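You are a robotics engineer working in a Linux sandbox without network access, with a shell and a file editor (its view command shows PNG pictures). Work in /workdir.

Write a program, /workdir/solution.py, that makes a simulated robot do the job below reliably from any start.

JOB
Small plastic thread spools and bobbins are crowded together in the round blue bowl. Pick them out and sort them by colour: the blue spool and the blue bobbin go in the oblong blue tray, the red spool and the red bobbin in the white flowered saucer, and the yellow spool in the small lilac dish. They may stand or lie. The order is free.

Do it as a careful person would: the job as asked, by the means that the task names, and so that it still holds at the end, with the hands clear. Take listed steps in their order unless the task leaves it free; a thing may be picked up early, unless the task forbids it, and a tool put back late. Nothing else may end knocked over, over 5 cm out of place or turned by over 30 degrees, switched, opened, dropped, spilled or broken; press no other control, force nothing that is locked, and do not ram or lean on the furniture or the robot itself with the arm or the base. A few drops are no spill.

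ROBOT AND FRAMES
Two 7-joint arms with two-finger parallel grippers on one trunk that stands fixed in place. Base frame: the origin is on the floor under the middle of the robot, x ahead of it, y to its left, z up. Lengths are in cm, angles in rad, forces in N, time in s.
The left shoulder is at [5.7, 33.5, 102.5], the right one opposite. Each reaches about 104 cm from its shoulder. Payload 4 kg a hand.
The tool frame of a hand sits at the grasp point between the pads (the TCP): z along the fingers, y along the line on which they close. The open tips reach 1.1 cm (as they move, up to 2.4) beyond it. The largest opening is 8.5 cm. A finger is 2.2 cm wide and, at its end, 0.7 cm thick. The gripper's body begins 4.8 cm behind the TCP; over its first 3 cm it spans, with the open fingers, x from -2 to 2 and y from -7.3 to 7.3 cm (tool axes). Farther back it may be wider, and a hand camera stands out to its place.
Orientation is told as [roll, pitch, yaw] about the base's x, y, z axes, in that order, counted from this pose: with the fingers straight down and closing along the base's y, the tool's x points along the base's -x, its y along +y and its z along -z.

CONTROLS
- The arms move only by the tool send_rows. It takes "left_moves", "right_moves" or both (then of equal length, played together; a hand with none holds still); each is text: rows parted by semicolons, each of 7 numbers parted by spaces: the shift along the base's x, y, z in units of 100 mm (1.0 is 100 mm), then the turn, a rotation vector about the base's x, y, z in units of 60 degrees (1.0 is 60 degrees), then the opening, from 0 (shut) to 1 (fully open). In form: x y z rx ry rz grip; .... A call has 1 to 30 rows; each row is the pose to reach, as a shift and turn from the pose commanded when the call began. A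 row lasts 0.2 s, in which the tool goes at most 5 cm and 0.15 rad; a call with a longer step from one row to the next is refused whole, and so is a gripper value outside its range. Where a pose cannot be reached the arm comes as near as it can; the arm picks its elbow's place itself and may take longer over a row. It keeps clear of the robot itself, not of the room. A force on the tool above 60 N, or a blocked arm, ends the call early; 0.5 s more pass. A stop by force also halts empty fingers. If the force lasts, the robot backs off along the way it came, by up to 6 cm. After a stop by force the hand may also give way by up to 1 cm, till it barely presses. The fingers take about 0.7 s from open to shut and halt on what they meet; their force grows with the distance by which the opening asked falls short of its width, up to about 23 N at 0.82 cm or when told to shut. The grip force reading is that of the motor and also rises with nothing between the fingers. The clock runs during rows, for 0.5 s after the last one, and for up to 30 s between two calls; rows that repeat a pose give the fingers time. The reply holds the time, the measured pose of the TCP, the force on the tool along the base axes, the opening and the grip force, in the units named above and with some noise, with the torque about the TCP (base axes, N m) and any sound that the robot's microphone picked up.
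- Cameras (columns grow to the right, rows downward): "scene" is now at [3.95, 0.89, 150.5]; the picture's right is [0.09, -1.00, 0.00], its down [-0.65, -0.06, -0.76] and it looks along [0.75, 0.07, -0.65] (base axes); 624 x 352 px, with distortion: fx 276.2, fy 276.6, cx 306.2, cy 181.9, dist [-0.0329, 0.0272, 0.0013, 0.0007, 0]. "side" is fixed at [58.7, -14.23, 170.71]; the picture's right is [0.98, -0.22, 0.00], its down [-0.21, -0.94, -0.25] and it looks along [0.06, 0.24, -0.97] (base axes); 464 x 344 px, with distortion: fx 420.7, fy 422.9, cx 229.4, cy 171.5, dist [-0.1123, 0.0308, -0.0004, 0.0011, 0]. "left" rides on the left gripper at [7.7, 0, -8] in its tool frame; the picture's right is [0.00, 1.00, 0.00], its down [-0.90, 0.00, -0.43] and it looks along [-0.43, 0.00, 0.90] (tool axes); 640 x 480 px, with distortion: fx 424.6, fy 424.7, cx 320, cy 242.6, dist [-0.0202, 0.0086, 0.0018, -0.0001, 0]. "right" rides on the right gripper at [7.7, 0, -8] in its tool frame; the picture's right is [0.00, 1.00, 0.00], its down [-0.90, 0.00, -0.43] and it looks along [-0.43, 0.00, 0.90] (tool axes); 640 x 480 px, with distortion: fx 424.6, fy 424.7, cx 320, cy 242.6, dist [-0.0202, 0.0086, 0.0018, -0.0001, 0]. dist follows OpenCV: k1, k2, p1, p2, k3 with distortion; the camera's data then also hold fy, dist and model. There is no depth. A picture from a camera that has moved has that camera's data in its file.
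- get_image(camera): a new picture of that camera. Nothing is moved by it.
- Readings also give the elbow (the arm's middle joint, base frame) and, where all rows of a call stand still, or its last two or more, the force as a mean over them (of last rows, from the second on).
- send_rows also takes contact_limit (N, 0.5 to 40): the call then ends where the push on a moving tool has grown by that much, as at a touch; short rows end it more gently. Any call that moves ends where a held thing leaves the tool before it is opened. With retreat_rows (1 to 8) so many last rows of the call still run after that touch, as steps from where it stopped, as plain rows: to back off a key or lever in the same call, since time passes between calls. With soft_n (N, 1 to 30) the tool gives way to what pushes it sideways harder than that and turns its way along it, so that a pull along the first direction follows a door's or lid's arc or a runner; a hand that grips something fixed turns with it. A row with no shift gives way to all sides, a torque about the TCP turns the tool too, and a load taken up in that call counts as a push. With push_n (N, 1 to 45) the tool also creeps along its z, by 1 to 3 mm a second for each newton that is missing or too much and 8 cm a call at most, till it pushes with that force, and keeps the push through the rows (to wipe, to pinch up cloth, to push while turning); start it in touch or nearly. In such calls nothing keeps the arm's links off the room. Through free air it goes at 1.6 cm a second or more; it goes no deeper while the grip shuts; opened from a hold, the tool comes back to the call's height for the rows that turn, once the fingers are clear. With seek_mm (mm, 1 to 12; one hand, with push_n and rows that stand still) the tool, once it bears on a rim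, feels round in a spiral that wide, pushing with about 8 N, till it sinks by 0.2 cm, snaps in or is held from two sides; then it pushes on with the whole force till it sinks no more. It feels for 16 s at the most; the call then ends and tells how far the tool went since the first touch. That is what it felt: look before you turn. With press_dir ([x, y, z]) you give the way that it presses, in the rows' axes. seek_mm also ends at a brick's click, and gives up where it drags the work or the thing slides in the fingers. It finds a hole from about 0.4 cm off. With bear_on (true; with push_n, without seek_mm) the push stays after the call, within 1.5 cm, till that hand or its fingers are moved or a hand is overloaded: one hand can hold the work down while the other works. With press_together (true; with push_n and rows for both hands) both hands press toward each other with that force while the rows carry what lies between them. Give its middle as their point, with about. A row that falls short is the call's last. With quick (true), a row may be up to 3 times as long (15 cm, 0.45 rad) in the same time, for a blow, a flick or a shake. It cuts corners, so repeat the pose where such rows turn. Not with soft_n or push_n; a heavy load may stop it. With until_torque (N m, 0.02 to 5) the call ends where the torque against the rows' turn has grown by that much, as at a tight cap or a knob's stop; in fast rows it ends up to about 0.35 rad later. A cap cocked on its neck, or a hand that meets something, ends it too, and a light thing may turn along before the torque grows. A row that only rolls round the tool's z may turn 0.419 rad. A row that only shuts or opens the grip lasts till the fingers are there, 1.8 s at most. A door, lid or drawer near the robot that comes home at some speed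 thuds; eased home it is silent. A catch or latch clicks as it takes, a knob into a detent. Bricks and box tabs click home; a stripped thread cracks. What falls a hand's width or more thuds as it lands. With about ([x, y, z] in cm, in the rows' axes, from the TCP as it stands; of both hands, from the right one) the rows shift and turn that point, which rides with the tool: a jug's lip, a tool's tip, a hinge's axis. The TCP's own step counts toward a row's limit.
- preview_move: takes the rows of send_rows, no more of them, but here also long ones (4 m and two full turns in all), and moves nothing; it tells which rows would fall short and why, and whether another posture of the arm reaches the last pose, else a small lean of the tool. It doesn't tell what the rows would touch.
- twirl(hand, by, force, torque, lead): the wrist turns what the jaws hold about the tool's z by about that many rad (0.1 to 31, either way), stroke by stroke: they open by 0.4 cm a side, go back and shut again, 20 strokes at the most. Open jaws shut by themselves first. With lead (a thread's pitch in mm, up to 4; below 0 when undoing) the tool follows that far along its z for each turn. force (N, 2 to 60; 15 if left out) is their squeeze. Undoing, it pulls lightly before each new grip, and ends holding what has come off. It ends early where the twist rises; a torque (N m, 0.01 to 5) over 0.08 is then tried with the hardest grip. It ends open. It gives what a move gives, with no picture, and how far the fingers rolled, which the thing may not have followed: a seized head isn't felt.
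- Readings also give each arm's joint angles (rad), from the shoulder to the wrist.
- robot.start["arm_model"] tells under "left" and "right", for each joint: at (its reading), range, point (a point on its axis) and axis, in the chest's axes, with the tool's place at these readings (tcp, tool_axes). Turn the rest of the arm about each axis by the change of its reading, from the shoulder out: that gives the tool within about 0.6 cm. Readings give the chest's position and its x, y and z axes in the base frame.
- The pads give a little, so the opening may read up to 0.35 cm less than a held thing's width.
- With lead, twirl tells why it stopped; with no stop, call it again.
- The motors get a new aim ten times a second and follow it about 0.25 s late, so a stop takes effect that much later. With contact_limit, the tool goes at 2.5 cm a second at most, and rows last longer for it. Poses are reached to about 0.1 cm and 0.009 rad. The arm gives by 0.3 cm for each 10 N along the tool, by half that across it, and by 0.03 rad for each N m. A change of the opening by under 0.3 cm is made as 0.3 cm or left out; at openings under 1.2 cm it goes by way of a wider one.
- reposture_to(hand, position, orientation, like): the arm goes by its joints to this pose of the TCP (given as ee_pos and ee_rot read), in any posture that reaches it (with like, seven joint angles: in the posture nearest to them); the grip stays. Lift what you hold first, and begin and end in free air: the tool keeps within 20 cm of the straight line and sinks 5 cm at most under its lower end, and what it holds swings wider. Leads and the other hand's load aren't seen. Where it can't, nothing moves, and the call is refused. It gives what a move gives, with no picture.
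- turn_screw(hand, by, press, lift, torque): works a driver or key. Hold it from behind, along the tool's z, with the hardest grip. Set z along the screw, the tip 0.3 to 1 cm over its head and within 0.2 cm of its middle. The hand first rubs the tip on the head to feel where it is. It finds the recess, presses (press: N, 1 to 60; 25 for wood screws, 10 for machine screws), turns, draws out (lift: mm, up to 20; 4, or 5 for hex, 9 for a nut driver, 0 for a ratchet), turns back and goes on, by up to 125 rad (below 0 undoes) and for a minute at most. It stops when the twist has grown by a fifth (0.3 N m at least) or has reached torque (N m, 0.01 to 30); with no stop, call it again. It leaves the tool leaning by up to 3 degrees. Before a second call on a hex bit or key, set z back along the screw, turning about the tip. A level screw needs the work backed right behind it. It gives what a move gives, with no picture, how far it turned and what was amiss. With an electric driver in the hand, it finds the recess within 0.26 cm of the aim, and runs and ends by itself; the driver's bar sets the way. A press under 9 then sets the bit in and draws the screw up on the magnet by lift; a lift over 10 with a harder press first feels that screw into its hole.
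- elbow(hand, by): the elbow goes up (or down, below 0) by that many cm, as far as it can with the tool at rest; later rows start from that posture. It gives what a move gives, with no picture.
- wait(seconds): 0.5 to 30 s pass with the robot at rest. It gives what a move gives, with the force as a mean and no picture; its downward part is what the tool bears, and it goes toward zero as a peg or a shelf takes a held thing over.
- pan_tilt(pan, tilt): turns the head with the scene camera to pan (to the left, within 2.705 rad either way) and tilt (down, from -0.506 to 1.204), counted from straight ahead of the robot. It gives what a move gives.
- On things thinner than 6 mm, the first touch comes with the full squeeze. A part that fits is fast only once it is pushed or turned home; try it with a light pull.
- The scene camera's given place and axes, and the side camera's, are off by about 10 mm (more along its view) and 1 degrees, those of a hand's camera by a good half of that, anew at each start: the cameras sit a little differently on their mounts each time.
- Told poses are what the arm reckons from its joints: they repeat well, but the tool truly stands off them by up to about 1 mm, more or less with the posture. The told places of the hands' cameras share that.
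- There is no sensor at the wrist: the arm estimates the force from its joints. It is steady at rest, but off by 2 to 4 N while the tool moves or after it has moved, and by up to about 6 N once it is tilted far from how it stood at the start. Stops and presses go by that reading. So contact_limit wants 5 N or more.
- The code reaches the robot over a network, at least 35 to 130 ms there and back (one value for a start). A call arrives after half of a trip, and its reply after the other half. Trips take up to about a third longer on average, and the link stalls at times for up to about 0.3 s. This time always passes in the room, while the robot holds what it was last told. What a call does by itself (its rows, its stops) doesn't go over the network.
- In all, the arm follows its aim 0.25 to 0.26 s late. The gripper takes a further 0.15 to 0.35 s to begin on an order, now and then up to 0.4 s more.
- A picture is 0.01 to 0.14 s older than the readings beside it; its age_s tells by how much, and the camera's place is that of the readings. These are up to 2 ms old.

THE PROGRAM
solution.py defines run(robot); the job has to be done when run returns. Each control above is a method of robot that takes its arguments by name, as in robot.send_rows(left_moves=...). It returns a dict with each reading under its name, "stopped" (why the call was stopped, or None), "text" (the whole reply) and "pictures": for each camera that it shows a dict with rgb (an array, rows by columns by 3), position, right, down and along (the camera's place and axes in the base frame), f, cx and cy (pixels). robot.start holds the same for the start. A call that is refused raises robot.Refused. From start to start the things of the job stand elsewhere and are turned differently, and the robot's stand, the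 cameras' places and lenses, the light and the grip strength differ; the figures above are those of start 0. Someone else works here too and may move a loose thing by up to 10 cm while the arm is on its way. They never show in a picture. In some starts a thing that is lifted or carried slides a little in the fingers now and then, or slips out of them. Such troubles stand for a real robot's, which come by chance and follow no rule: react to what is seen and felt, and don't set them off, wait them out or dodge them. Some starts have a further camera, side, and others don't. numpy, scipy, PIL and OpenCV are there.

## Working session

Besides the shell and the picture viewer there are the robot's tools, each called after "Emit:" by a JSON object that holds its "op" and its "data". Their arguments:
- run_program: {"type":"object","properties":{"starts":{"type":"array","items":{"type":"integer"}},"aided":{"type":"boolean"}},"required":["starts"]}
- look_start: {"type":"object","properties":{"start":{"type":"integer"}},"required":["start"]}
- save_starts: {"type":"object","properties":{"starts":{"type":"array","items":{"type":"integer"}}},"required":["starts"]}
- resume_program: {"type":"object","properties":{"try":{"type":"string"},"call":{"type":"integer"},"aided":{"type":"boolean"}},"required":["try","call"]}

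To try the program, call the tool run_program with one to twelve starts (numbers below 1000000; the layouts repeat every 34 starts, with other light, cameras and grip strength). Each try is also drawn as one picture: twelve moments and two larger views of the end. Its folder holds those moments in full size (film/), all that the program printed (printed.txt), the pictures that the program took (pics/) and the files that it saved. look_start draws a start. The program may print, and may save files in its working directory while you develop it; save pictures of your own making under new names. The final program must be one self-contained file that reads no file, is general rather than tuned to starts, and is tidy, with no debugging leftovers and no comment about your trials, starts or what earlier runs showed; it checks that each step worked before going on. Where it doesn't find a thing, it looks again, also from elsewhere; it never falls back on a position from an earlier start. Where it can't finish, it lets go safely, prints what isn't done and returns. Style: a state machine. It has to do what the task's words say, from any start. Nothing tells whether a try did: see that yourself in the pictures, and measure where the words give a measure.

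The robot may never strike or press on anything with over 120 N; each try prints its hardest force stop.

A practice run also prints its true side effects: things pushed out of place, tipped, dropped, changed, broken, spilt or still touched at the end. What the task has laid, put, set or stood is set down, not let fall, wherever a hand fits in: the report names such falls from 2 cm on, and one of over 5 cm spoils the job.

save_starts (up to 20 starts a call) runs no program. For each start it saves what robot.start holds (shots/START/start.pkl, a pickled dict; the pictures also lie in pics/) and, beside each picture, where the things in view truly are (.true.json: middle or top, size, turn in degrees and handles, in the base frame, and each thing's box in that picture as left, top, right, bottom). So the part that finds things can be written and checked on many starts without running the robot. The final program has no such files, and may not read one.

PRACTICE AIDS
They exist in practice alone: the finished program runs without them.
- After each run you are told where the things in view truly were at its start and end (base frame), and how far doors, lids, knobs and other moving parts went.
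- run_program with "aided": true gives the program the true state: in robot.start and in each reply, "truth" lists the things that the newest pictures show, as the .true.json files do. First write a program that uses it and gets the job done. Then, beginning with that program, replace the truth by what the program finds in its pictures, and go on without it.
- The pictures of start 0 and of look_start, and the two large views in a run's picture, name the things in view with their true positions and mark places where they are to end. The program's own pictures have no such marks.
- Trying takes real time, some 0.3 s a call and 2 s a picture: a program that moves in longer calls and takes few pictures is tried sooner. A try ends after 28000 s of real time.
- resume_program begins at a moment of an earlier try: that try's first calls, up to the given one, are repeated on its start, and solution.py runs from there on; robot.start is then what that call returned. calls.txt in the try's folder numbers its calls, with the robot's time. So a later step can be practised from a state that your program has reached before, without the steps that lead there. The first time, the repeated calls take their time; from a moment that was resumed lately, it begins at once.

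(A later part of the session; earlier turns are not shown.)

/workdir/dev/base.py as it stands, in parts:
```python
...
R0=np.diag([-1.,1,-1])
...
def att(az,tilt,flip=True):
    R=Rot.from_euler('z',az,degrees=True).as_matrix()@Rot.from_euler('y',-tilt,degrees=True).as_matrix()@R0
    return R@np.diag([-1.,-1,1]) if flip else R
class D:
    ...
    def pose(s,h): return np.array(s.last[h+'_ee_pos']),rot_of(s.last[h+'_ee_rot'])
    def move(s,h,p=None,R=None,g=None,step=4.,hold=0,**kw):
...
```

View /tmp/m.png

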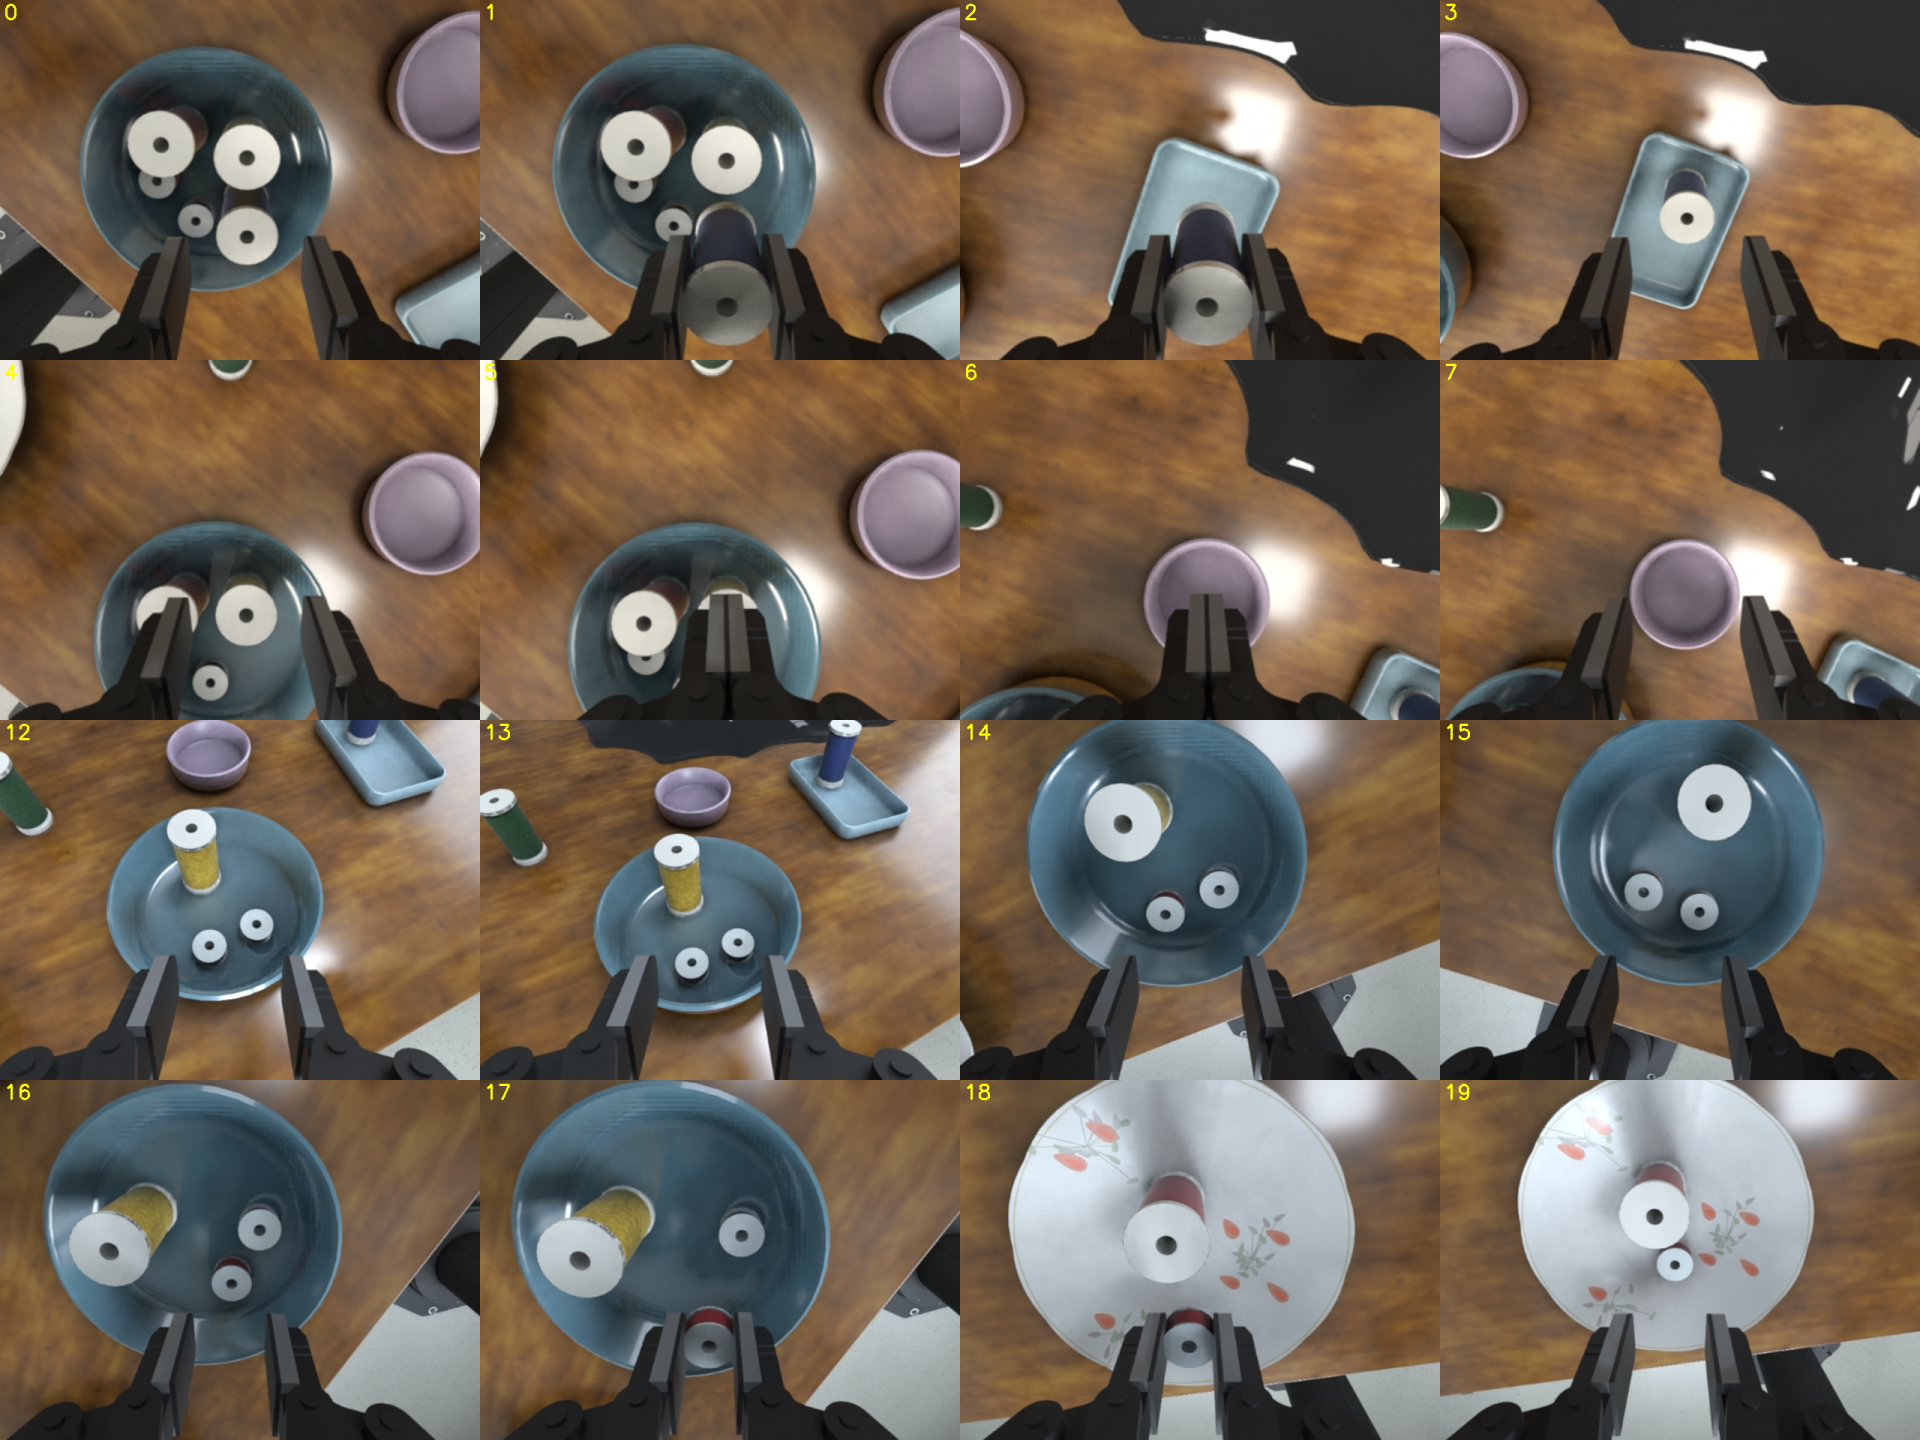

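```bash
cd /workdir; cat > dev/e3.py <<'E'
def ext(w): return 1.1+np.sqrt(5.75**2-(w/2-0.55)**2)-4.4
def run(robot):
    d=D(robot); d.g['right']=0.33
    def tr(n):
        r=robot.get_image(camera='side')
        return [np.array(t['centre']) for t in r['truth'] if n in t['name'] and 'centre' in t]
    h='right'
    R=att(20,25); g=np.array([71.7,-0.1,79.7])-R[:,2]*(ext(2.7)-1.6)
    d.move(h,g+[0,0,8],R,g=0.5); d.move(h,g,step=1); d.move(h,g=0,hold=2); d.move(h,g+[0,0,7])
    q=g+[-10,-22,-0.4]; d.move(h,q+[0,0,7.4]); d.move(h,q+[0,0,1]); d.move(h,q-[0,0,.3],step=.15,contact_limit=5); d.move(h,g=.5,hold=2); d.move(h,q+[0,0,9]); d.move(h,g=0,hold=2)
    def probe(name,az,lean,floor,hs,far):
        R=att(az,lean); sg=1
        for hh in hs:
            c=tr(name)[0]
            z=floor+hh+1.1*np.sin(np.radians(lean))
            p=np.array([c[0],c[1],z])-R[:,2]*ext(0)
            d.move(h,p+[0,0,6],R); d.move(h,p,step=1.5,hold=1)
            d.move(h,p+[0,sg*far,0],step=0.4,hold=2); e=d.pose(h)[0]
            d.move(h,p,step=1.5); d.move(h,p+[0,0,6]); d.move(h,[60,-22,95])
            c2=tr(name)[0]
            print('PROBE',name,az,hh,'tcp radius',round(abs(e[1]-c2[1]),2),c,c2,round(e[2]-p[2],2)); sg=-sg
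    probe('button bowl',0,0,75.4,[0.15,0.15,0.5,1.0,1.5,2.0,2.5,2.5],5.8)
    probe('button bowl',90,0,75.4,[0.15,0.15,0.6,1.2,2.0,2.5],5.6)
    probe('lilac dish',0,22,75.4,[0.15,0.15,0.6,1.0],2.8)
E
cat dev/base.py dev/e3.py > solution.py
```

```text
(no output)
```

Emit:
{"op": "resume_program", "data": {"try": "004_start0", "call": 84, "aided": true}}

```text
start 0: the program ran to its end; ended at 371 s after 154 calls; force stops 0; side effects: none; picture: runs/005_start0/film.png
truly, at the start (base frame, cm): thread spool middle [69.4, -2.9, 78.1], turned -90.0 degrees; bobbin tray top [77.0, -18.9, 75.2], turned -96.0 degrees; thread spool middle [69.4, 2.5, 78.1], turned -90.0 degrees; pin saucer top [68.1, 22.1, 75.6], turned -75.0 degrees; thread spool middle [71.7, -0.2, 78.1], turned -90.0 degrees; lilac dish top [82.0, -5.2, 75.4], turned -90.0 degrees; wound bobbin middle [66.5, -1.8, 76.0], turned -90.0 degrees; wound bobbin middle [66.5, 1.4, 76.0], turned -90.0 degrees; flowered saucer middle [68.1, 22.1, 76.4], turned -75.0 degrees; button bowl middle [69.0, -0.2, 76.7], turned -90.0 degrees; bobbin tray middle [77.0, -18.9, 75.8], turned -96.0 degrees; thread spool middle [82.5, 9.8, 77.7], turned -90.0 degrees; lilac dish middle [82.0, -5.2, 76.1], turned -90.0 degrees
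truly, at the end (base frame, cm): thread spool middle [79.6, -19.2, 78.1], turned -125.0 degrees; bobbin tray top [77.0, -18.9, 75.2], turned -96.0 degrees; thread spool middle [70.3, 22.0, 78.4], turned -71.0 degrees; pin saucer top [68.1, 22.1, 75.6], turned -75.0 degrees; thread spool middle [61.6, -22.1, 77.7], turned -94.0 degrees; lilac dish top [81.2, -4.1, 75.4], turned -92.0 degrees; wound bobbin middle [74.5, -18.5, 76.0], turned -111.0 degrees; wound bobbin middle [66.0, 22.0, 76.2], turned -33.0 degrees; bobbin tray middle [77.0, -18.9, 75.8], turned -96.0 degrees; flowered saucer middle [68.1, 22.1, 76.4], turned -75.0 degrees; button bowl middle [68.3, -0.1, 76.7], turned -76.0 degrees; lilac dish middle [81.2, -4.1, 76.1], turned -92.0 degrees; thread spool middle [82.5, 9.8, 77.7], turned -90.0 degrees; lint roller middle [90.0, 37.0, 77.6], turned -87.0 degrees
.002 j [0.508, 0.435, 0.36, 1.735, -0.12, 0.62, -0.124] el [21.89, -24.79, 140.58] op 0.0 F [2.1, 0.7, 0.2] None []
PROBE lilac dish 0 0.15 tcp radius 1.66 [81.7 -4.  76.1] [81.5 -5.1 76.1] 0.08
right t 351.3 to [80.59 -5.1  84.66] err [ 0.01 -0.07  0.03] 0.008 j [0.51, 1.148, 0.344, 0.642, -0.183, 1.025, -0.356] el [39.9, -14.69, 119.49] op 0.0 F [1.3, 0.6, -0.1] None []
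right t 353.1 to [80.59 -5.1  78.66] err [-0.04  0.03 -0.02] 0.003 j [0.515, 1.21, 0.333, 0.709, -0.187, 0.899, -0.36] el [40.62, -14.09, 117.19] op 0.0 F [1.3, 0.5, -1.6] None []
right t 355.5 to [80.59 -2.3  78.66] err [ 0.07 -0.01 -0.02] 0.0 j [0.539, 1.255, 0.346, 0.599, -0.182, 0.965, -0.41] el [40.71, -12.9, 115.39] op 0.0 F [0.7, 0.1, -0.4] None []
right t 356.5 to [80.59 -5.1  78.66] err [-0.02  0.03  0.09] 0.002 j [0.513, 1.206, 0.328, 0.71, -0.183, 0.897, -0.36] el [40.6, -14.21, 117.29] op 0.0 F [0.8, 0.1, -2.1] None []
right t 357.5 to [80.59 -5.1  84.66] err [-0.01 -0.07 -0.05] 0.002 j [0.506, 1.145, 0.332, 0.654, -0.171, 1.012, -0.358] el [39.8, -14.91, 119.69] op 0.0 F [1.2, -0.9, -1.5] None []
right t 359.8 to [ 60. -22.  95.] err [-0.02 -0.01  0.04] 0.006 j [0.51, 0.435, 0.365, 1.73, -0.124, 0.627, -0.122] el [21.9, -24.77, 140.58] op 0.0 F [2.3, 0.8, 1.1] None []
PROBE lilac dish 0 0.6 tcp radius 1.59 [81.5 -5.1 76.1] [81.2 -3.9 76.1] -0.02
right t 362.3 to [80.29 -3.9  85.06] err [ 0.09 -0.03 -0.05] 0.008 j [0.525, 1.159, 0.353, 0.611, -0.183, 1.051, -0.375] el [39.68, -14.11, 119.11] op 0.0 F [1.3, 0.3, -0.3] None []
right t 363.9 to [80.29 -3.9  79.06] err [-0.02  0.11  0.04] 0.004 j [0.532, 1.213, 0.342, 0.684, -0.187, 0.922, -0.38] el [40.28, -13.38, 117.01] op 0.0 F [0.7, 1.5, -1.2] None []
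right t 366.5 to [80.29 -6.7  79.06] err [0.04 0.02 0.03] 0.0 j [0.501, 1.173, 0.326, 0.777, -0.187, 0.862, -0.332] el [40.41, -14.81, 118.59] op 0.0 F [1.0, 0.5, -1.5] None []
right t 367.5 to [80.29 -3.9  79.06] err [-0.11 -0.05 -0.01] 0.0 j [0.532, 1.208, 0.339, 0.696, -0.182, 0.913, -0.38] el [40.19, -13.5, 117.2] op 0.0 F [0.7, 0.3, -0.1] None []
right t 368.5 to [80.29 -3.9  85.06] err [ 0.01 -0.04 -0.12] 0.005 j [0.52, 1.155, 0.337, 0.614, -0.173, 1.047, -0.375] el [39.79, -14.31, 119.2] op 0.0 F [1.9, 0.9, -1.7] None []
right t 370.9 to [ 60. -22.  95.] err [ 0.   -0.02  0.07] 0.003 j [0.504, 0.438, 0.361, 1.721, -0.124, 0.639, -0.12] el [22.1, -24.81, 140.51] op 0.0 F [1.1, 0.7, -1.5] None []
PROBE lilac dish 0 1.0 tcp radius 2.58 [81.2 -3.9 76.1] [81.2 -4.1 76.1] 0.03
```

```bash
cd /workdir; grep PROBE $(ls -d runs/* | tail -1)/printed.txt
```

```text
PROBE button bowl 0 0.15 tcp radius 4.06 [69.  -0.2 76.7] [68.8  1.  76.7] -0.01
PROBE button bowl 0 0.15 tcp radius 4.07 [68.8  1.  76.7] [68.7 -0.7 76.7] 0.01
PROBE button bowl 0 0.5 tcp radius 4.16 [68.7 -0.7 76.7] [68.7  0.9 76.7] -0.0
PROBE button bowl 0 1.0 tcp radius 4.37 [68.7  0.9 76.7] [68.6 -0.5 76.7] -0.05
PROBE button bowl 0 1.5 tcp radius 4.5 [68.6 -0.5 76.7] [68.6  0.7 76.7] -0.05
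PROBE button bowl 0 2.0 tcp radius 4.7 [68.6  0.7 76.7] [68.4 -0.4 76.7] 0.04
PROBE button bowl 0 2.5 tcp radius 5.05 [68.4 -0.4 76.7] [68.3  0.2 76.7] -0.06
PROBE button bowl 0 2.5 tcp radius 5.15 [68.3  0.2 76.7] [68.2 -0.5 76.7] 0.03
PROBE button bowl 90 0.15 tcp radius 3.95 [68.2 -0.5 76.7] [68.3  1.2 76.7] -0.02
PROBE button bowl 90 0.15 tcp radius 4.02 [68.3  1.2 76.7] [68.3 -0.4 76.7] 0.11
PROBE button bowl 90 0.6 tcp radius 4.07 [68.3 -0.4 76.7] [68.4  1.1 76.7] 0.01
PROBE button bowl 90 1.2 tcp radius 4.3 [68.4  1.1 76.7] [68.3 -0.2 76.7] 0.06
PROBE button bowl 90 2.0 tcp radius 4.49 [68.3 -0.2 76.7] [68.3  0.8 76.7] -0.0
PROBE button bowl 90 2.5 tcp radius 4.71 [68.3  0.8 76.7] [68.3 -0.1 76.7] 0.07
PROBE lilac dish 0 0.15 tcp radius 1.55 [82.  -5.2 76.1] [81.7 -4.  76.1] -0.04
PROBE lilac dish 0 0.15 tcp radius 1.66 [81.7 -4.  76.1] [81.5 -5.1 76.1] 0.08
PROBE lilac dish 0 0.6 tcp radius 1.59 [81.5 -5.1 76.1] [81.2 -3.9 76.1] -0.02
PROBE lilac dish 0 1.0 tcp radius 2.58 [81.2 -3.9 76.1] [81.2 -4.1 76.1] 0.03
```

```bash
cd /workdir; cat > dev/cal0.py <<'E'
import pickle,cv2,numpy as np,time
from scipy.spatial.transform import Rotation as Rot
from scipy.optimize import least_squares
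L=pickle.load(open('runs/003_start0/log.pkl','rb'))
class V:
    def __init__(s,p):
        s.K=np.array([[p['f'],0,p['cx']],[0,p['fy'],p['cy']],[0,0,1]])
        s.img=cv2.undistort(p['rgb'],s.K,np.array(p['dist']))
        s.R0=np.array([p['right'],p['down'],p['along']]).T; s.C0=np.array(p['position']); s.set(np.zeros(6))
    def set(s,m): s.R=s.R0@Rot.from_rotvec(m[:3]).as_matrix(); s.C=s.C0+s.R0@m[3:6]
    def proj(s,P): q=(np.asarray(P)-s.C)@s.R@s.K.T; return q[...,:2]/q[...,2:]
    def hit(s,uv,z):
        d=np.c_[uv,np.ones(len(uv))]@np.linalg.inv(s.K).T@s.R.T; return s.C+d*((z-s.C[2])/d[:,2])[:,None]
    def top(s,img,z,o,n,res):
        H=s.K@s.R.T@np.array([[res,0,o[0]-s.C[0]],[0,res,o[1]-s.C[1]],[0,0,z-s.C[2]]])
        return cv2.warpPerspective(img,H,(n,n),flags=cv2.INTER_LINEAR|cv2.WARP_INVERSE_MAP)
def wood(v):
    f=cv2.GaussianBlur(v.img,(0,0),1.5).astype(np.float32)
    return ((f[...,0]>1.3*f[...,2]+4)&(f[...,0]>f[...,1])&(f[...,0]>45)).astype(np.uint8)
def grain(v,z,o,n,res):
    g=np.log(v.img.astype(np.float32).mean(2)+10); m=cv2.erode(wood(v),np.ones((7,7)),borderValue=0).astype(np.float32)
    G=v.top(g*m,z,o,n,res); M=v.top(m,z,o,n,res)
    b=lambda s: cv2.GaussianBlur(G,(0,0),s)/(cv2.GaussianBlur(M,(0,0),s)+1e-4)
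    return (b(1.0)-b(4))*(M>.99),M>.99
def calib(vs,z,c,verbose=True):
    x=np.r_[np.zeros(6),z]; n=500; res=.1; o=np.array(c)-n*res/2
    for reach in (22,5):
        for v in vs: v.set(x)
        G=[grain(v,x[6],o,n,res) for v in vs]; pairs=[]; h=22
        for i in range(len(vs)):
            for j in range(i):
                A=[];B=[]
                for r in range(h+reach,n-h-reach,30):
                    for q in range(h+reach,n-h-reach,30):
                        if G[i][1][r-h:r+h+1,q-h:q+h+1].mean()<.97 or G[j][1][r-h:r+h+1,q-h:q+h+1].mean()<.9: continue
                        S=cv2.matchTemplate(G[j][0][r-h-reach:r+h+1+reach,q-h-reach:q+h+1+reach],G[i][0][r-h:r+h+1,q-h:q+h+1],cv2.TM_CCOEFF_NORMED)
                        a,b=np.unravel_index(S.argmax(),S.shape)
                        if S[a,b]<.7 or min(a,b)==0 or max(a,b)==2*reach: continue
                        g=np.array([S[a,b+1]-S[a,b-1],S[a+1,b]-S[a-1,b]])/2
                        xy=(S[a+1,b+1]+S[a-1,b-1]-S[a+1,b-1]-S[a-1,b+1])/4
                        Hs=np.array([[S[a,b+1]+S[a,b-1]-2*S[a,b],xy],[xy,S[a+1,b]+S[a-1,b]-2*S[a,b]]])
                        if np.linalg.eigvalsh(Hs)[1]>-.01: continue
                        d=-np.linalg.solve(Hs,g)
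                        A.append([*(o+res*np.array([q,r])),x[6]]); B.append([*(o+res*(np.array([q+b-reach,r+a-reach])+d)),x[6]])
                if len(A)>2: pairs.append((i,j,vs[i].proj(A),vs[j].proj(B)))
        def f(x):
            for v in vs: v.set(x)
            return np.concatenate([(vs[i].hit(a,x[6])-vs[j].hit(b,x[6]))[:,:2].ravel()/np.sqrt(1) for i,j,a,b in pairs]+[x[:3]*3,x[3:6]*.05])
        s=least_squares(f,x,loss='soft_l1',f_scale=.05,x_scale=[.01]*3+[.5]*4); x=s.x; r=f(x)
        if verbose: print(reach,[(i,j,len(a)) for i,j,a,b in pairs],'\n',np.degrees(x[:3]).round(2),x[3:].round(2),np.median(abs(r)).round(3))
    return x
def hole(v,P):
    u=v.proj(P); g=cv2.GaussianBlur(v.img.astype(np.float32).mean(2),(0,0),1); r=14
    a,b=int(u[0]),int(u[1]); w=g[b-r:b+r+1,a-r:a+r+1]; t=np.clip((np.median(w)*.85-w),0,np.median(w)*.25)
    yy,xx=np.mgrid[-r:r+1,-r:r+1]; t*=xx**2+yy**2<r*r
    return v.hit(np.array([[a+(t*xx).sum()/t.sum(),b+(t*yy).sum()/t.sum()]]),P[2])[0]-P
if __name__=='__main__':
  for idx in ([1,2,3,4,5,6],[1,4,5,6],[2,4,6,10,11]):
    vs=[V(L[i][2]['pictures']['right']) for i in idx]
    t=time.time(); x=calib(vs,75.3,(69,0)); print(time.time()-t)
    for i in (2,3,4,5,6):
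        v=V(L[i][2]['pictures']['right']); v.set(x)
        print(i,[hole(v,np.array(P))[:2].round(2) for P in ([69.4,-2.9,80.88],[69.4,2.5,80.88],[71.7,-.2,80.88])])
E
python3 dev/cal0.py
```

```text
22 [(1, 0, 13), (2, 0, 13), (2, 1, 13), (3, 0, 12), (3, 1, 8), (3, 2, 11), (4, 0, 13), (4, 1, 10), (4, 2, 7), (4, 3, 8), (5, 0, 17), (5, 1, 13), (5, 2, 10), (5, 3, 5), (5, 4, 8)] 
 [-0.06 -0.35  0.11] [-0.09 -0.22  0.84 74.97] 0.018
5 [(1, 0, 9), (2, 0, 9), (2, 1, 8), (3, 0, 7), (3, 1, 7), (3, 2, 5), (4, 0, 8), (4, 1, 7), (4, 2, 6), (4, 3, 6), (5, 0, 14), (5, 1, 10), (5, 2, 8), (5, 3, 5), (5, 4, 7)] 
 [-0.07 -0.39  0.08] [-7.000e-02 -2.200e-01  8.500e-01  7.497e+01] 0.016
0.35967373847961426
2 [array([-0.  , -0.11]), array([-0.07, -0.13]), array([-0.04, -0.09])]
3 [array([ 0.03, -0.14]), array([-0.03, -0.16]), array([-0.01, -0.13])]
4 [array([ 0.05, -0.13]), array([-0.01, -0.14]), array([ 0.02, -0.11])]
5 [array([ 0.02, -0.15]), array([-0.05, -0.17]), array([-0.02, -0.13])]
6 [array([-0.02, -0.08]), array([-0.1 , -0.11]), array([-0.06, -0.06])]
22 [(1, 0, 12), (2, 0, 13), (2, 1, 8), (3, 0, 17), (3, 1, 5), (3, 2, 8)] 
 [-0.06 -0.32 -0.39] [-0.11 -0.23  0.87 74.95] 0.012
5 [(1, 0, 7), (2, 0, 8), (2, 1, 7), (3, 0, 15), (3, 1, 5), (3, 2, 7)] 
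 [-0.06 -0.34 -0.24] [-0.1  -0.22  0.85 74.96] 0.01
0.18508625030517578
2 [array([ 0.01, -0.1 ]), array([-0.08, -0.12]), array([-0.05, -0.06])]
3 [array([ 0.05, -0.14]), array([-0.05, -0.16]), array([-0.01, -0.11])]
4 [array([ 0.07, -0.12]), array([-0.03, -0.14]), array([ 0.01, -0.09])]
5 [array([ 0.04, -0.14]), array([-0.06, -0.16]), array([-0.02, -0.11])]
6 [array([-0.01, -0.07]), array([-0.12, -0.09]), array([-0.07, -0.03])]
22 [(1, 0, 8), (2, 0, 13), (2, 1, 5), (3, 0, 4), (3, 2, 5), (4, 0, 4), (4, 1, 4), (4, 2, 4)] 
 [-0.22 -0.23  0.82] [-0.18 -0.4   0.75 75.04] 0.012
5 [(1, 0, 7), (2, 0, 10), (2, 1, 5), (3, 0, 3), (3, 2, 3), (4, 1, 4), (4, 2, 6)] 
 [-0.26 -0.09  0.83] [-0.24 -0.39  0.79 75.02] 0.016
0.22049951553344727
2 [array([ 0.03, -0.01]), array([ 0.03, -0.01]), array([ 0.03, -0.01])]
3 [array([ 0.05, -0.02]), array([ 0.07, -0.02]), array([ 0.06, -0.02])]
4 [array([ 0.  , -0.01]), array([ 0., -0.]), array([ 0.01, -0.01])]
5 [array([ 0.11, -0.09]), array([ 0.11, -0.1 ]), array([ 0.11, -0.1 ])]
6 [array([0.03, 0.  ]), array([0.03, 0.01]), array([0.03, 0.  ])]
```

```bash
cd /workdir; cat > dev/core.py <<'E'
import math
from dataclasses import dataclass, field

import cv2
import numpy as np
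from scipy.ndimage import distance_transform_edt
from scipy.optimize import least_squares
from scipy.spatial.transform import Rotation

# Lengths are in cm, angles in degrees, places in the base frame.
UP = np.array([0.0, 0.0, 1.0])
HANDS = {"left": 1, "right": -1}
JOBS = [("spool", "blue", "tray"), ("spool", "red", "saucer"), ("spool", "yellow", "dish"),
        ("bobbin", "red", "saucer"), ("bobbin", "blue", "tray")]

FULL_OPENING = 8.5
WRIST_TO_TCP = 31.0
WRIST_REACH = 71.8
CAMERA_AT = np.array([7.7, 0.0, -8.0])
CAMERA_PITCH = 25.5

REEL_SIZE = {"spool": (1.35, 5.5), "bobbin": (1.0, 1.2)}  # radius, length
# A vessel is a wall swept round a core: a point for the round ones, a rectangle for the tray.
# The wall is given as (distance from the core, height over the table), from the floor outward.
VESSEL_CORE = {"bowl": (0, 0), "saucer": (0, 0), "dish": (0, 0), "tray": (4.5, 2.5)}
VESSEL_WALL = {
    "bowl": [(4.9, 0.4), (5.1, 0.6), (5.45, 1.6), (5.65, 2.4), (6.0, 3.3), (6.4, 3.3)],
    "saucer": [(4.0, 0.6), (5.5, 1.3), (7.2, 2.8), (7.4, 2.8)],
    "dish": [(2.4, 0.4), (2.7, 0.6), (3.0, 2.1), (3.45, 2.1)],
    "tray": [(0.5, 0.2), (0.7, 1.6), (1.0, 1.6)],
}


# ------------------------------------------------------------------ geometry

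def unit(v):
    return v / np.linalg.norm(v)


def heading(degrees):
    return np.array([math.cos(math.radians(degrees)), math.sin(math.radians(degrees)), 0.0])


def bearing_of(v):
    return math.degrees(math.atan2(v[1], v[0]))


def wrap(degrees):
    return (degrees + 180.0) % 360.0 - 180.0


def across(axis):
    """Two unit vectors square to an axis and to each other; the first one is level."""
    u = unit(np.cross(UP, axis)) if abs(axis[2]) < 0.9999 else np.array([1.0, 0.0, 0.0])
    return u, np.cross(axis, u)


@dataclass
class Pose:
    """A tool pose. The camera's side faces `bearing`, and the fingers lean that way by `lean`."""
    at: np.ndarray
    bearing: float
    lean: float
    roll: float = 0.0

    @property
    def axes(self):
        turn = Rotation.from_euler("ZXY", [self.bearing, self.roll, -self.lean], degrees=True)
        return turn.as_matrix() * [1, -1, -1]

    def shifted(self, by):
        return Pose(self.at + by, self.bearing, self.lean, self.roll)

    def at_height(self, z):
        return self.shifted((z - self.at[2]) * UP)

    def toward(self, other, t):
        return Pose(self.at + t * (other.at - self.at),
                    self.bearing + t * (other.bearing - self.bearing),
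                    self.lean + t * (other.lean - self.lean),
                    self.roll + t * (other.roll - self.roll))

    def place(self, points):
        return self.at + points @ self.axes.T


def tip_reach(opening):
    """How far the fingertips stand beyond the TCP; they swing on a 5.75 cm link."""
    return math.sqrt(5.75 ** 2 - (opening / 2 - 0.55) ** 2) - 3.3


def gripper_points(opening):
    """Points on the outline of both fingers and of the camera, in the tool frame."""
    sections = [(0, 0.7, 1.1), (0.5, 0.7, 1.1), (1.0, 1.25, 1.1), (1.7, 1.4, 1.1), (2.4, 1.6, 1.1),
                (3.1, 1.9, 1.2), (3.8, 2.3, 1.4), (4.6, 3.2, 1.8), (5.4, 4.2, 2.0), (6.5, 4.6, 2.0)]
    points = [(x * wide, side * (opening / 2 + y * thick), tip_reach(opening) - back)
              for back, thick, wide in sections for side in (-1, 1)
              for x in (-1, 0, 1) for y in (0, 0.5, 1)]
    points += [CAMERA_AT + (x, y, 1.5) for x in (-2.5, 2.5) for y in (-2.5, 2.5)]
    return np.array(points)


@dataclass(eq=False)
class Reel:
    """A spool or a bobbin."""
    kind: str
    centre: np.ndarray
    axis: np.ndarray
    colour: str = None

    @property
    def radius(self):
        return REEL_SIZE[self.kind][0]

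    @property
    def length(self):
        return REEL_SIZE[self.kind][1]

    @property
    def upright(self):
        return abs(self.axis[2]) > 0.8

    @property
    def half_height(self):
        rise = min(1.0, abs(self.axis[2]))
        return self.length / 2 * rise + self.radius * math.sqrt(1 - rise ** 2)

    def ring(self, along, radius, count=24):
        u, v = across(self.axis)
        angles = np.linspace(0, 2 * np.pi, count, endpoint=False)[:, None]
        return self.centre + along * self.axis + radius * (np.cos(angles) * u + np.sin(angles) * v)

    def points(self):
        levels = np.linspace(-0.5, 0.5, 5 if self.kind == "spool" else 2) * self.length
        return np.vstack([self.ring(level, self.radius, 12) for level in levels])

    def distance(self, points):
        offset = points - self.centre
        along = offset @ self.axis
        out = np.sqrt(np.maximum((offset ** 2).sum(-1) - along ** 2, 0)) - self.radius
        past = np.abs(along) - self.length / 2
        return np.hypot(np.maximum(out, 0), np.maximum(past, 0)) + np.minimum(np.maximum(out, past), 0)


def wall_field(wall, cell=0.05, size=260):
    """Signed distance to a wall's cross-section, by distance from the core and by height."""
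    out, height = np.mgrid[:size, :size] * cell
    radii, heights = zip(*wall)
    solid = (out >= radii[0]) & (out <= radii[-1]) & (height <= np.interp(out, radii, heights))
    return (distance_transform_edt(~solid) - distance_transform_edt(solid)) * cell, cell


WALL_FIELD = {name: wall_field(wall) for name, wall in VESSEL_WALL.items()}


@dataclass(eq=False)
class Vessel:
    """The bowl, the saucer, the dish or the tray; `foot` is its middle on the table."""
    name: str
    foot: np.ndarray
    yaw: float = 0.0

    @property
    def wall(self):
        return VESSEL_WALL[self.name]

    @property
    def floor(self):
        return self.foot[2] + self.wall[0][1]

    def from_core(self, points):
        offset = points - self.foot
        length, width = VESSEL_CORE[self.name]
        return np.hypot(np.maximum(np.abs(offset @ heading(self.yaw)) - length, 0),
                        np.maximum(np.abs(offset @ heading(self.yaw + 90)) - width, 0))

    def holds(self, point):
        return self.from_core(point) < self.wall[-2][0]

    def distance(self, points):
        table, cell = WALL_FIELD[self.name]
        index = np.stack([self.from_core(points), points[..., 2] - self.foot[2]]) / cell
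        return table[tuple(np.clip(np.rint(index).astype(int), 0, len(table) - 1))]

    def spots(self):
        """Places on the flat floor where a reel may be put."""
        if self.name == "dish":
            local = [(0.0, 0.0)]
        elif self.name == "tray":
            local = [(a, b) for a in (-3.2, -2.4, -1.2, 0, 1.2, 2.4, 3.2) for b in (-1.2, 0, 1.2)]
        else:
            local = [(0.0, 0.0)] + [r * heading(a)[:2] for r in (1.2, 2.3) for a in range(0, 360, 45)]
        return [np.r_[(self.foot + a * heading(self.yaw) + b * heading(self.yaw + 90))[:2], self.floor]
                for a, b in local]


@dataclass
class World:
    """What the robot believes to be on the table."""
    table: float = None
    vessels: dict = field(default_factory=dict)
    reels: list = field(default_factory=list)

    def vessel_under(self, point):
        return next((v for v in self.vessels.values() if v.holds(point)), None)

    def ground(self, point):
        vessel = self.vessel_under(point)
        return vessel.floor if vessel else self.table

    def clearance(self, points, skip=None):
        """The least distance from points (the last but one axis) to any wall or reel."""
        gap = np.full(points.shape[:-2], 5.0)
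        for thing in [*self.vessels.values(), *self.reels]:
            if thing is not skip:
                gap = np.minimum(gap, thing.distance(points).min(-1))
        return gap


# ------------------------------------------------------------------ planning

@dataclass
class Grip:
    """A way to hold a reel: the tool's pose and the opening with which it comes and goes."""
    pose: Pose
    opening: float
    clearance: float
    cost: float


class Planner:
    """Chooses one hand's poses for picking, carrying and setting down."""

    def __init__(self, world, shoulder):
        self.world = world
        self.shoulder = shoulder

    def outward(self, point):
        return bearing_of(point - self.shoulder)

    def reaches(self, pose, lift=0.0):
        wrist = pose.at - WRIST_TO_TCP * pose.axes[:, 2] + lift * UP
        return 30.0 < np.linalg.norm(wrist - self.shoulder) < WRIST_REACH

    def viewpoint(self, target, distance, slant=0.0, swing=0.0):
        """A pose whose camera looks at a target, slanted outward and swung round it."""
        bearing = self.outward(target) + swing
        for more in range(0, 45, 3):
            along = heading(bearing) * math.sin(math.radians(slant + more)) \
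                - UP * math.cos(math.radians(slant + more))
            pose = Pose(np.zeros(3), bearing, CAMERA_PITCH + slant + more)
            pose.at = target - distance * along - pose.place(CAMERA_AT)
            pose = pose.at_height(max(pose.at[2], self.world.table + 10.0))
            if self.reaches(pose):
                return pose
        return None

    def swept_clearance(self, points, skip=None):
        """Clearance of points that come straight down to where they are."""
        return float(self.world.clearance(np.vstack([points, points + 0.8 * UP, points + 1.8 * UP]), skip))

    def grasp_attitudes(self, reel):
        u, v = across(reel.axis)
        outward = self.outward(reel.centre)
        for angle in np.radians(np.arange(0, 360, 10)):
            closing = math.cos(angle) * u + math.sin(angle) * v
            swing = wrap(bearing_of(closing) + 90 - outward)
            if abs(closing[2]) < 0.4 and abs(swing) <= 100:
                for lean in range(0, 50, 5):
                    yield Pose(np.zeros(3), outward + swing, lean, -math.degrees(math.asin(closing[2])))

    def grasp(self, reel, vessel):
        """The best grip on a reel from which this hand can also set it down in a vessel."""
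        width = 2 * reel.radius
        tall = reel.kind == "spool" and reel.upright
        ground = self.world.ground(reel.centre)
        margins = (1.5, 0.9) if reel.kind == "spool" else (0.9, 0.6)
        shut = gripper_points(width)
        best, can_deliver = None, {}
        for pose in self.grasp_attitudes(reel):
            fingers = pose.axes[:, 2]
            for along in (1.1, 1.7) if tall else (0.0,):
                pose = Pose(reel.centre + along * np.sign(reel.axis[2]) * reel.axis
                            - fingers * (tip_reach(width) - (1.6 if tall else 1.1)),
                            pose.bearing, pose.lean, pose.roll)
                sunk = ground + 0.18 - pose.place(shut)[:, 2].min()
                pose = pose.shifted(fingers * max(sunk, 0) / fingers[2])
                bite = (pose.at - reel.centre) @ fingers + tip_reach(width)
                if (not tall and bite < (-0.2 if reel.upright else 0.3)) or not self.reaches(pose, 7.0):
                    continue
                held = self.in_hand(reel, pose)
                key = tuple(np.round(held.axis, 2))
                if key not in can_deliver:
                    can_deliver[key] = any(self.reaches(p, 7.0) for p in
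                                           self.release_poses(held, [vessel.foot + 0.5 * UP], (0,)))
                if not can_deliver[key]:
                    continue
                for margin in margins:
                    gap = self.swept_clearance(pose.place(gripper_points(width + margin)), reel)
                    room = min(gap, margin / 2 + 0.15)
                    cost = (-10 * room - min(gap, 1.0) + along
                            + (0.02 if tall else 0.06) * pose.lean + 0.06 * abs(pose.roll)
                            + 0.006 * abs(pose.bearing - self.outward(reel.centre)))
                    if best is None or cost < best.cost:
                        best = Grip(pose, width + margin, gap, cost)
        return best

    @staticmethod
    def in_hand(reel, pose):
        """The reel in the frame of a tool at this pose, its axis pointing along the fingers."""
        axis = reel.axis @ pose.axes
        return Reel(reel.kind, (reel.centre - pose.at) @ pose.axes,
                    axis if axis[2] > 0 else -axis, reel.colour)

    def release_poses(self, held, spots, swings):
        """Poses in which the held reel stands on a spot or, failing that, lies on it."""
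        slope = -math.degrees(math.atan2(held.axis[0], held.axis[2]))
        if -12 <= slope <= 52:
            lean, rolls, rise = slope, (0,), held.length / 2
        else:
            lean, rolls, rise = np.clip((slope + 110) % 180 - 20, -12, 52), (0, -12, 12), held.radius
        for spot in spots:
            for swing in swings:
                for roll in rolls:
                    pose = Pose(np.zeros(3), self.outward(spot) + swing, lean, roll)
                    yield pose.shifted(spot + rise * UP - pose.place(held.centre))

    def release(self, held, vessel, leave_room):
        """The best pose for setting the held reel down in a vessel."""
        body = held.points()
        width = 2 * held.radius
        best = None
        for pose in self.release_poses(held, vessel.spots(), range(-90, 91, 15)):
            if not self.reaches(pose, 7.0):
                continue
            off_middle = np.linalg.norm((pose.place(held.centre) - vessel.foot)[:2])
            for margin in (1.2, 0.7):
                gap = self.swept_clearance(pose.place(np.vstack([gripper_points(width + margin), body])))
                cost = (-10 * min(gap, 0.8) - min(gap, 1.6) - margin + 0.1 * abs(pose.roll)
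                        + (0.8 * abs(off_middle - 2.4) if leave_room else 0.15 * off_middle)
                        + 0.006 * abs(pose.bearing - self.outward(pose.at)))
                if best is None or cost < best.cost:
                    best = Grip(pose, width + margin, gap, cost)
        return best

    def carry_height(self, start, end, points):
        """The lowest TCP height at which tool points pass over everything between two poses."""
        count = 2 + int(np.linalg.norm(end.at - start.at) + abs(end.bearing - start.bearing) / 10)
        path = np.vstack([start.toward(end, t).at_height(0).place(points) for t in np.linspace(0, 1, count)])
        height = self.world.table + 4.0 - path[:, 2].min()
        while self.world.clearance(path + height * UP) < 0.8:
            height += 0.25
        return height


# ------------------------------------------------------------------ motion

class Arm:
    """One arm: moves it between poses and keeps its commanded pose."""

    def __init__(self, robot, name, world):
        self.robot, self.name = robot, name
        self.reading = robot.start
        model = robot.start["arm_model"][name]
        self.planner = Planner(world, np.add(model["point"][1], robot.start["chest position"]))
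        self.opening = self.measured_opening
        self.mount = np.zeros(6)
        self.pose = Pose(np.array(self.read("ee_pos")), 0.0, 0.0)
        last_joint = math.degrees(self.read("joint angles")[6])
        self.pose.bearing = self.planner.outward(self.pose.at) - HANDS[name] * last_joint
        self.pose = self.measured_pose()

    def read(self, what):
        return self.reading[f"{self.name}_{what}"]

    @property
    def measured_opening(self):
        return self.read("opening")

    def measured_pose(self):
        axes = Rotation.from_euler("xyz", self.read("ee_rot")).as_matrix() * [-1, 1, -1]
        bearing, roll, pitch = Rotation.from_matrix(axes * [1, -1, -1]).as_euler("ZXY", degrees=True)
        bearing = self.pose.bearing + wrap(bearing - self.pose.bearing)
        return Pose(np.array(self.read("ee_pos")), bearing, -pitch, roll)

    def follow(self, poses, opening=None, step=3.5, rest=0, **options):
        """Goes through poses in straight lines. Returns why it stopped short, or None."""
        if opening is not None:
            self.opening = opening
        path, last = [], self.pose
        for pose in poses:
            turn = math.hypot(pose.bearing - last.bearing, abs(pose.lean - last.lean) + abs(pose.roll - last.roll))
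            count = max(1, math.ceil(np.linalg.norm(pose.at - last.at) / step), math.ceil(turn / 7.0))
            path += [last.toward(pose, (i + 1) / count) for i in range(count)]
            last = pose
        path += [last] * rest
        for first in range(0, len(path), 24):
            part = path[first:first + 24]
            self.reading = self.robot.send_rows(**{f"{self.name}_moves": self.rows(part)}, **options)
            self.pose = part[-1]
            measured = self.measured_pose()
            missed = np.linalg.norm(measured.at - self.pose.at) > 0.6
            if self.reading["stopped"] or missed:
                self.pose = measured
                return self.reading["stopped"] or "the arm fell short"
        return None

    def rows(self, poses):
        grip = min(1.0, self.opening / FULL_OPENING)
        rows = []
        for pose in poses:
            turn = Rotation.from_matrix(pose.axes @ self.pose.axes.T).as_rotvec(degrees=True)
            rows.append(" ".join(f"{n:.5f}" for n in [*(pose.at - self.pose.at) / 10, *turn / 60, grip]))
        return "; ".join(rows)

    def set_opening(self, opening):
        return self.follow([self.pose], opening, rest=2)
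E
cat > dev/aided.py <<'E'

import pickle
def run(robot):
    W=World(75.0); arms={h:Arm(robot,h,W) for h in HANDS}; log=[]
    NAMES={'button bowl':'bowl','flowered saucer':'saucer','lilac dish':'dish','bobbin tray':'tray'}
    cols={}
    def look(a,tag):
        r=robot.get_image(camera=a.name)
        log.append(dict(hand=a.name,tag=tag,pic=r['pictures'][a.name],truth=r['truth'],pose=a.measured_pose().__dict__,opening=a.measured_opening,time=a.reading['time']))
        reels=[]
        for t in r['truth']:
            if 'centre' not in t: continue
            c=np.array(t['centre'])
            if t['name'] in NAMES:
                n=NAMES[t['name']]
                if n in W.vessels and np.linalg.norm(W.vessels[n].foot[:2]-c[:2])>.25: print('MOVED',n,W.vessels[n].foot,c,t['yaw'],tag,a.reading['time'])
                W.vessels[n]=Vessel(n,np.r_[c[:2],75.],t['yaw']+90)
            elif t['name'] in('thread spool','wound bobbin'):
                reels.append((t['name'].split()[1],c,t))
        return reels
    def go(a,poses,*x,**k):
        s=a.follow(poses,*x,**k)
        if s and 'as much as' not in s: print('STOP',a.reading['time'],s,a.pose.at)
        snd=[l for l in a.reading['text'].split('\n') if not l.startswith(('left','right','chest','head','time','stopped'))]
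        if snd: print('TEXT',a.reading['time'],snd)
        return s
    def park(a): go(a,[a.pose.at_height(max(a.pose.at[2],90)),Pose(np.array([50,30*HANDS[a.name],102.]),0,10)])
    for a in arms.values(): park(a)
    for h in ('left','right'):
        a=arms[h]; s=HANDS[h]
        for y in (24,6):
            go(a,[Pose(np.array([62,y*s,104.]),-s*15,32)],rest=2); R=look(a,'survey')
        B=W.vessels['bowl'].foot+2*UP
        for d,sl,sw in ((26,0,60),(26,0,-60),(24,28,0)):
            go(a,[a.planner.viewpoint(B,d,sl,sw)],rest=2); R=look(a,'cal')
        if h=='left': park(a)
    def update(R,held=None):
        new=[]
        for k,c,t in R:
            if held is not None and np.linalg.norm(c-held)<3: continue
            old=[r for r in W.reels if r.kind==k and np.linalg.norm(r.centre-c)<1.2]
            if old: old[0].centre=c
            else:
                print('NEW',k,t); new.append(Reel(k,c,UP.copy()))
        return new
    W.reels=update(R)
    b=W.vessels['bowl'].foot
    for r in W.reels:
        d=r.centre-b
        r.colour='green' if np.linalg.norm(d[:2])>7 else 'yellow' if d[0]>2 else 'red' if d[1]>0 else 'blue'
    cur=arms['right']
    for kind,col,dest in JOBS:
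        reel=[r for r in W.reels if r.kind==kind and r.colour==col][0]
        pl={h:a.planner.grasp(reel,W.vessels[dest]) for h,a in arms.items()}
        h=min((h for h in pl if pl[h]),key=lambda h:pl[h].cost); a=arms[h]
        if a is not cur: park(cur); cur=a
        go(a,[a.pose.at_height(max(a.pose.at[2],86)),a.planner.viewpoint(reel.centre,22)],rest=2); R=look(a,'look')
        if update(R): break
        g=a.planner.grasp(reel,W.vessels[dest]); print(kind,col,h,g)
        hz=a.planner.carry_height(g.pose,g.pose,gripper_points(g.opening))
        go(a,[g.pose.at_height(max(hz,a.pose.at[2])),g.pose.at_height(hz)],g.opening,rest=2); R=look(a,'hover')
        if update(R): break
        if go(a,[g.pose],step=.8,contact_limit=6): print('early'); break
        a.set_opening(0); print('grip',a.measured_opening,a.read('grip_force'))
        held=a.planner.in_hand(reel,g.pose); W.reels.remove(reel)
        p=a.planner.release(held,W.vessels[dest],kind=='spool' and dest!='dish'); print('   rel',p)
        z=a.planner.carry_height(g.pose,p.pose,np.vstack([held.points(),gripper_points(2*held.radius)]))
        s=go(a,[g.pose.at_height(z)],step=1.5,rest=1); R=look(a,'held')
        print('   held off',[(c-a.pose.place(held.centre)).round(1) for k,c,t in R if np.linalg.norm(c-a.pose.place(held.centre))<2.5],a.measured_opening)
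        if not s: s=go(a,[p.pose.at_height(z)],step=2,rest=2); R=look(a,'over')
        print('   held off',[(c-a.pose.place(held.centre)).round(1) for k,c,t in R if np.linalg.norm(c-a.pose.place(held.centre))<2.5],a.measured_opening)
        if not s:
            p=a.planner.release(held,W.vessels[dest],kind=='spool' and dest!='dish')
            s=go(a,[p.pose.at_height(z),p.pose.shifted(1.2*UP)],step=1.5)
        if not s: s=go(a,[p.pose.shifted(-.6*UP)],step=.2,contact_limit=5); print('   touch',(a.pose.at-p.pose.at).round(2))
        a.set_opening(p.opening)
        go(a,[a.pose.at_height(86)],step=1.5,rest=1); R=look(a,'placed')
        reel.centre=p.pose.place(held.centre); W.reels.append(reel)
        if update(R): break
    for c in [t.foot for t in W.vessels.values()]:
        a=arms['left' if c[1]>10 else 'right']
        if a is not cur: park(cur); cur=a
        go(a,[a.pose.at_height(max(a.pose.at[2],86)),a.planner.viewpoint(c+UP,26,12)],8.5,rest=2); look(a,'final')
    park(cur)
    pickle.dump(log,open('log.pkl','wb'))
E
cat dev/core.py dev/aided.py > solution.py; python3 - <<'E'
import sys,time; sys.path.insert(0,'/workdir')
from solution import *
W=World(75.)
for B in ([74,-5.2],[64,4.8]):
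    b=np.r_[B,75.]
    W.vessels={'bowl':Vessel('bowl',b),'tray':Vessel('tray',b+[5,-20,0],30),'saucer':Vessel('saucer',b+[5,25,0]),'dish':Vessel('dish',b+[13,-5,0])}
    W.reels=[Reel(k,b+o,UP,c) for k,c,o in [('spool','blue',(.4,-2.7,3.15)),('spool','red',(.4,2.7,3.15)),('spool','yellow',(2.7,0,3.15)),('bobbin','red',(-2.5,1.6,1)),('bobbin','blue',(-2.5,-1.6,1))]]
    for (k,c,d),r in zip(JOBS,list(W.reels)):
        for h,s in HANDS.items():
            P=Planner(W,np.array([5.7,33.5*s,102.5])); t=time.time(); g=P.grasp(r,W.vessels[d])
            if g:
                p=P.release(P.in_hand(r,g.pose),W.vessels[d],False)
                print(k,c,h,g.pose.at.round(1),round(g.pose.bearing),g.pose.lean,g.opening,round(g.clearance,2),round(g.cost,2),'|',p.pose.at.round(1),round(p.pose.bearing),round(p.clearance,2),round(time.time()-t,2))
        W.reels.remove(r)
E
```

```text
spool blue left [73.9 -8.1 80.4] 20 45 4.2 -0.02 3.09 | [ 78.6 -24.8  80.2] -39 0.5 0.07
spool blue right [74.4 -8.  80.6] 70 10 4.2 0.74 -5.92 | [ 78.9 -25.2  80.4] 6 0.5 0.31
spool red left [74.2 -2.2 80.6] -60 25 4.2 0.73 -5.61 | [78.7 19.9 80.8] -11 2.65 0.26
spool red right [74.  -2.2 80.5] -40 40 3.6 0.58 -3.53 | [78.6 19.5 80.7] 36 2.65 0.09
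spool yellow left [76.1 -5.2 79.8] 0 45 4.2 1.03 -7.83 | [86.5 -9.9 79.8] -28 0.67 0.04
spool yellow right [76.2 -5.2 79.9] 0 40 4.2 0.96 -7.93 | [ 86.5 -10.3  79.9] 16 0.65 0.09
bobbin red left [71.3 -3.3 78.2] -50 10 2.6 0.11 -0.51 | [78.6 19.9 78.4] -11 1.48 0.11
bobbin blue right [71.2 -7.  78.2] 30 10 2.6 0.4 -3.79 | [ 78.6 -25.   78. ] -24 0.49 0.15
spool blue left [64.6  2.4 80.6] -120 25 4.2 0.74 -5.41 | [ 68.7 -15.   80.4] -38 0.5 0.32
spool blue right [64.4  2.  80.6] 70 10 4.2 0.74 -5.99 | [ 68.9 -15.2  80.4] 16 0.5 0.56
spool red left [64.4  7.6 80.6] -70 10 4.2 0.74 -5.94 | [68.9 29.8 80.8] -3 2.65 0.49
spool red right [64.   7.8 80.5] -40 40 3.6 0.58 -3.46 | [68.6 29.4 80.7] 45 2.65 0.12
spool yellow left [66.4  4.8 80. ] 0 20 4.2 0.87 -7.95 | [76.8 -0.1 80. ] -25 0.65 0.18
spool yellow right [66.4  4.8 80. ] 0 20 4.2 0.87 -7.91 | [76.8 -0.3 80. ] 25 0.65 0.15
bobbin red left [61.4  6.5 78.1] -50 5 2.6 0.18 -1.54 | [68.8 29.8 78.3] -3 1.48 0.24
bobbin blue left [62.1  4.3 78.2] -120 30 2.9 0.52 -3.39 | [ 68.2 -14.2  78. ] -53 0.5 0.14
bobbin blue right [61.3  3.1 78.1] 30 5 2.6 0.4 -4.11 | [ 68.8 -15.1  77.9] -29 0.5 0.26
```

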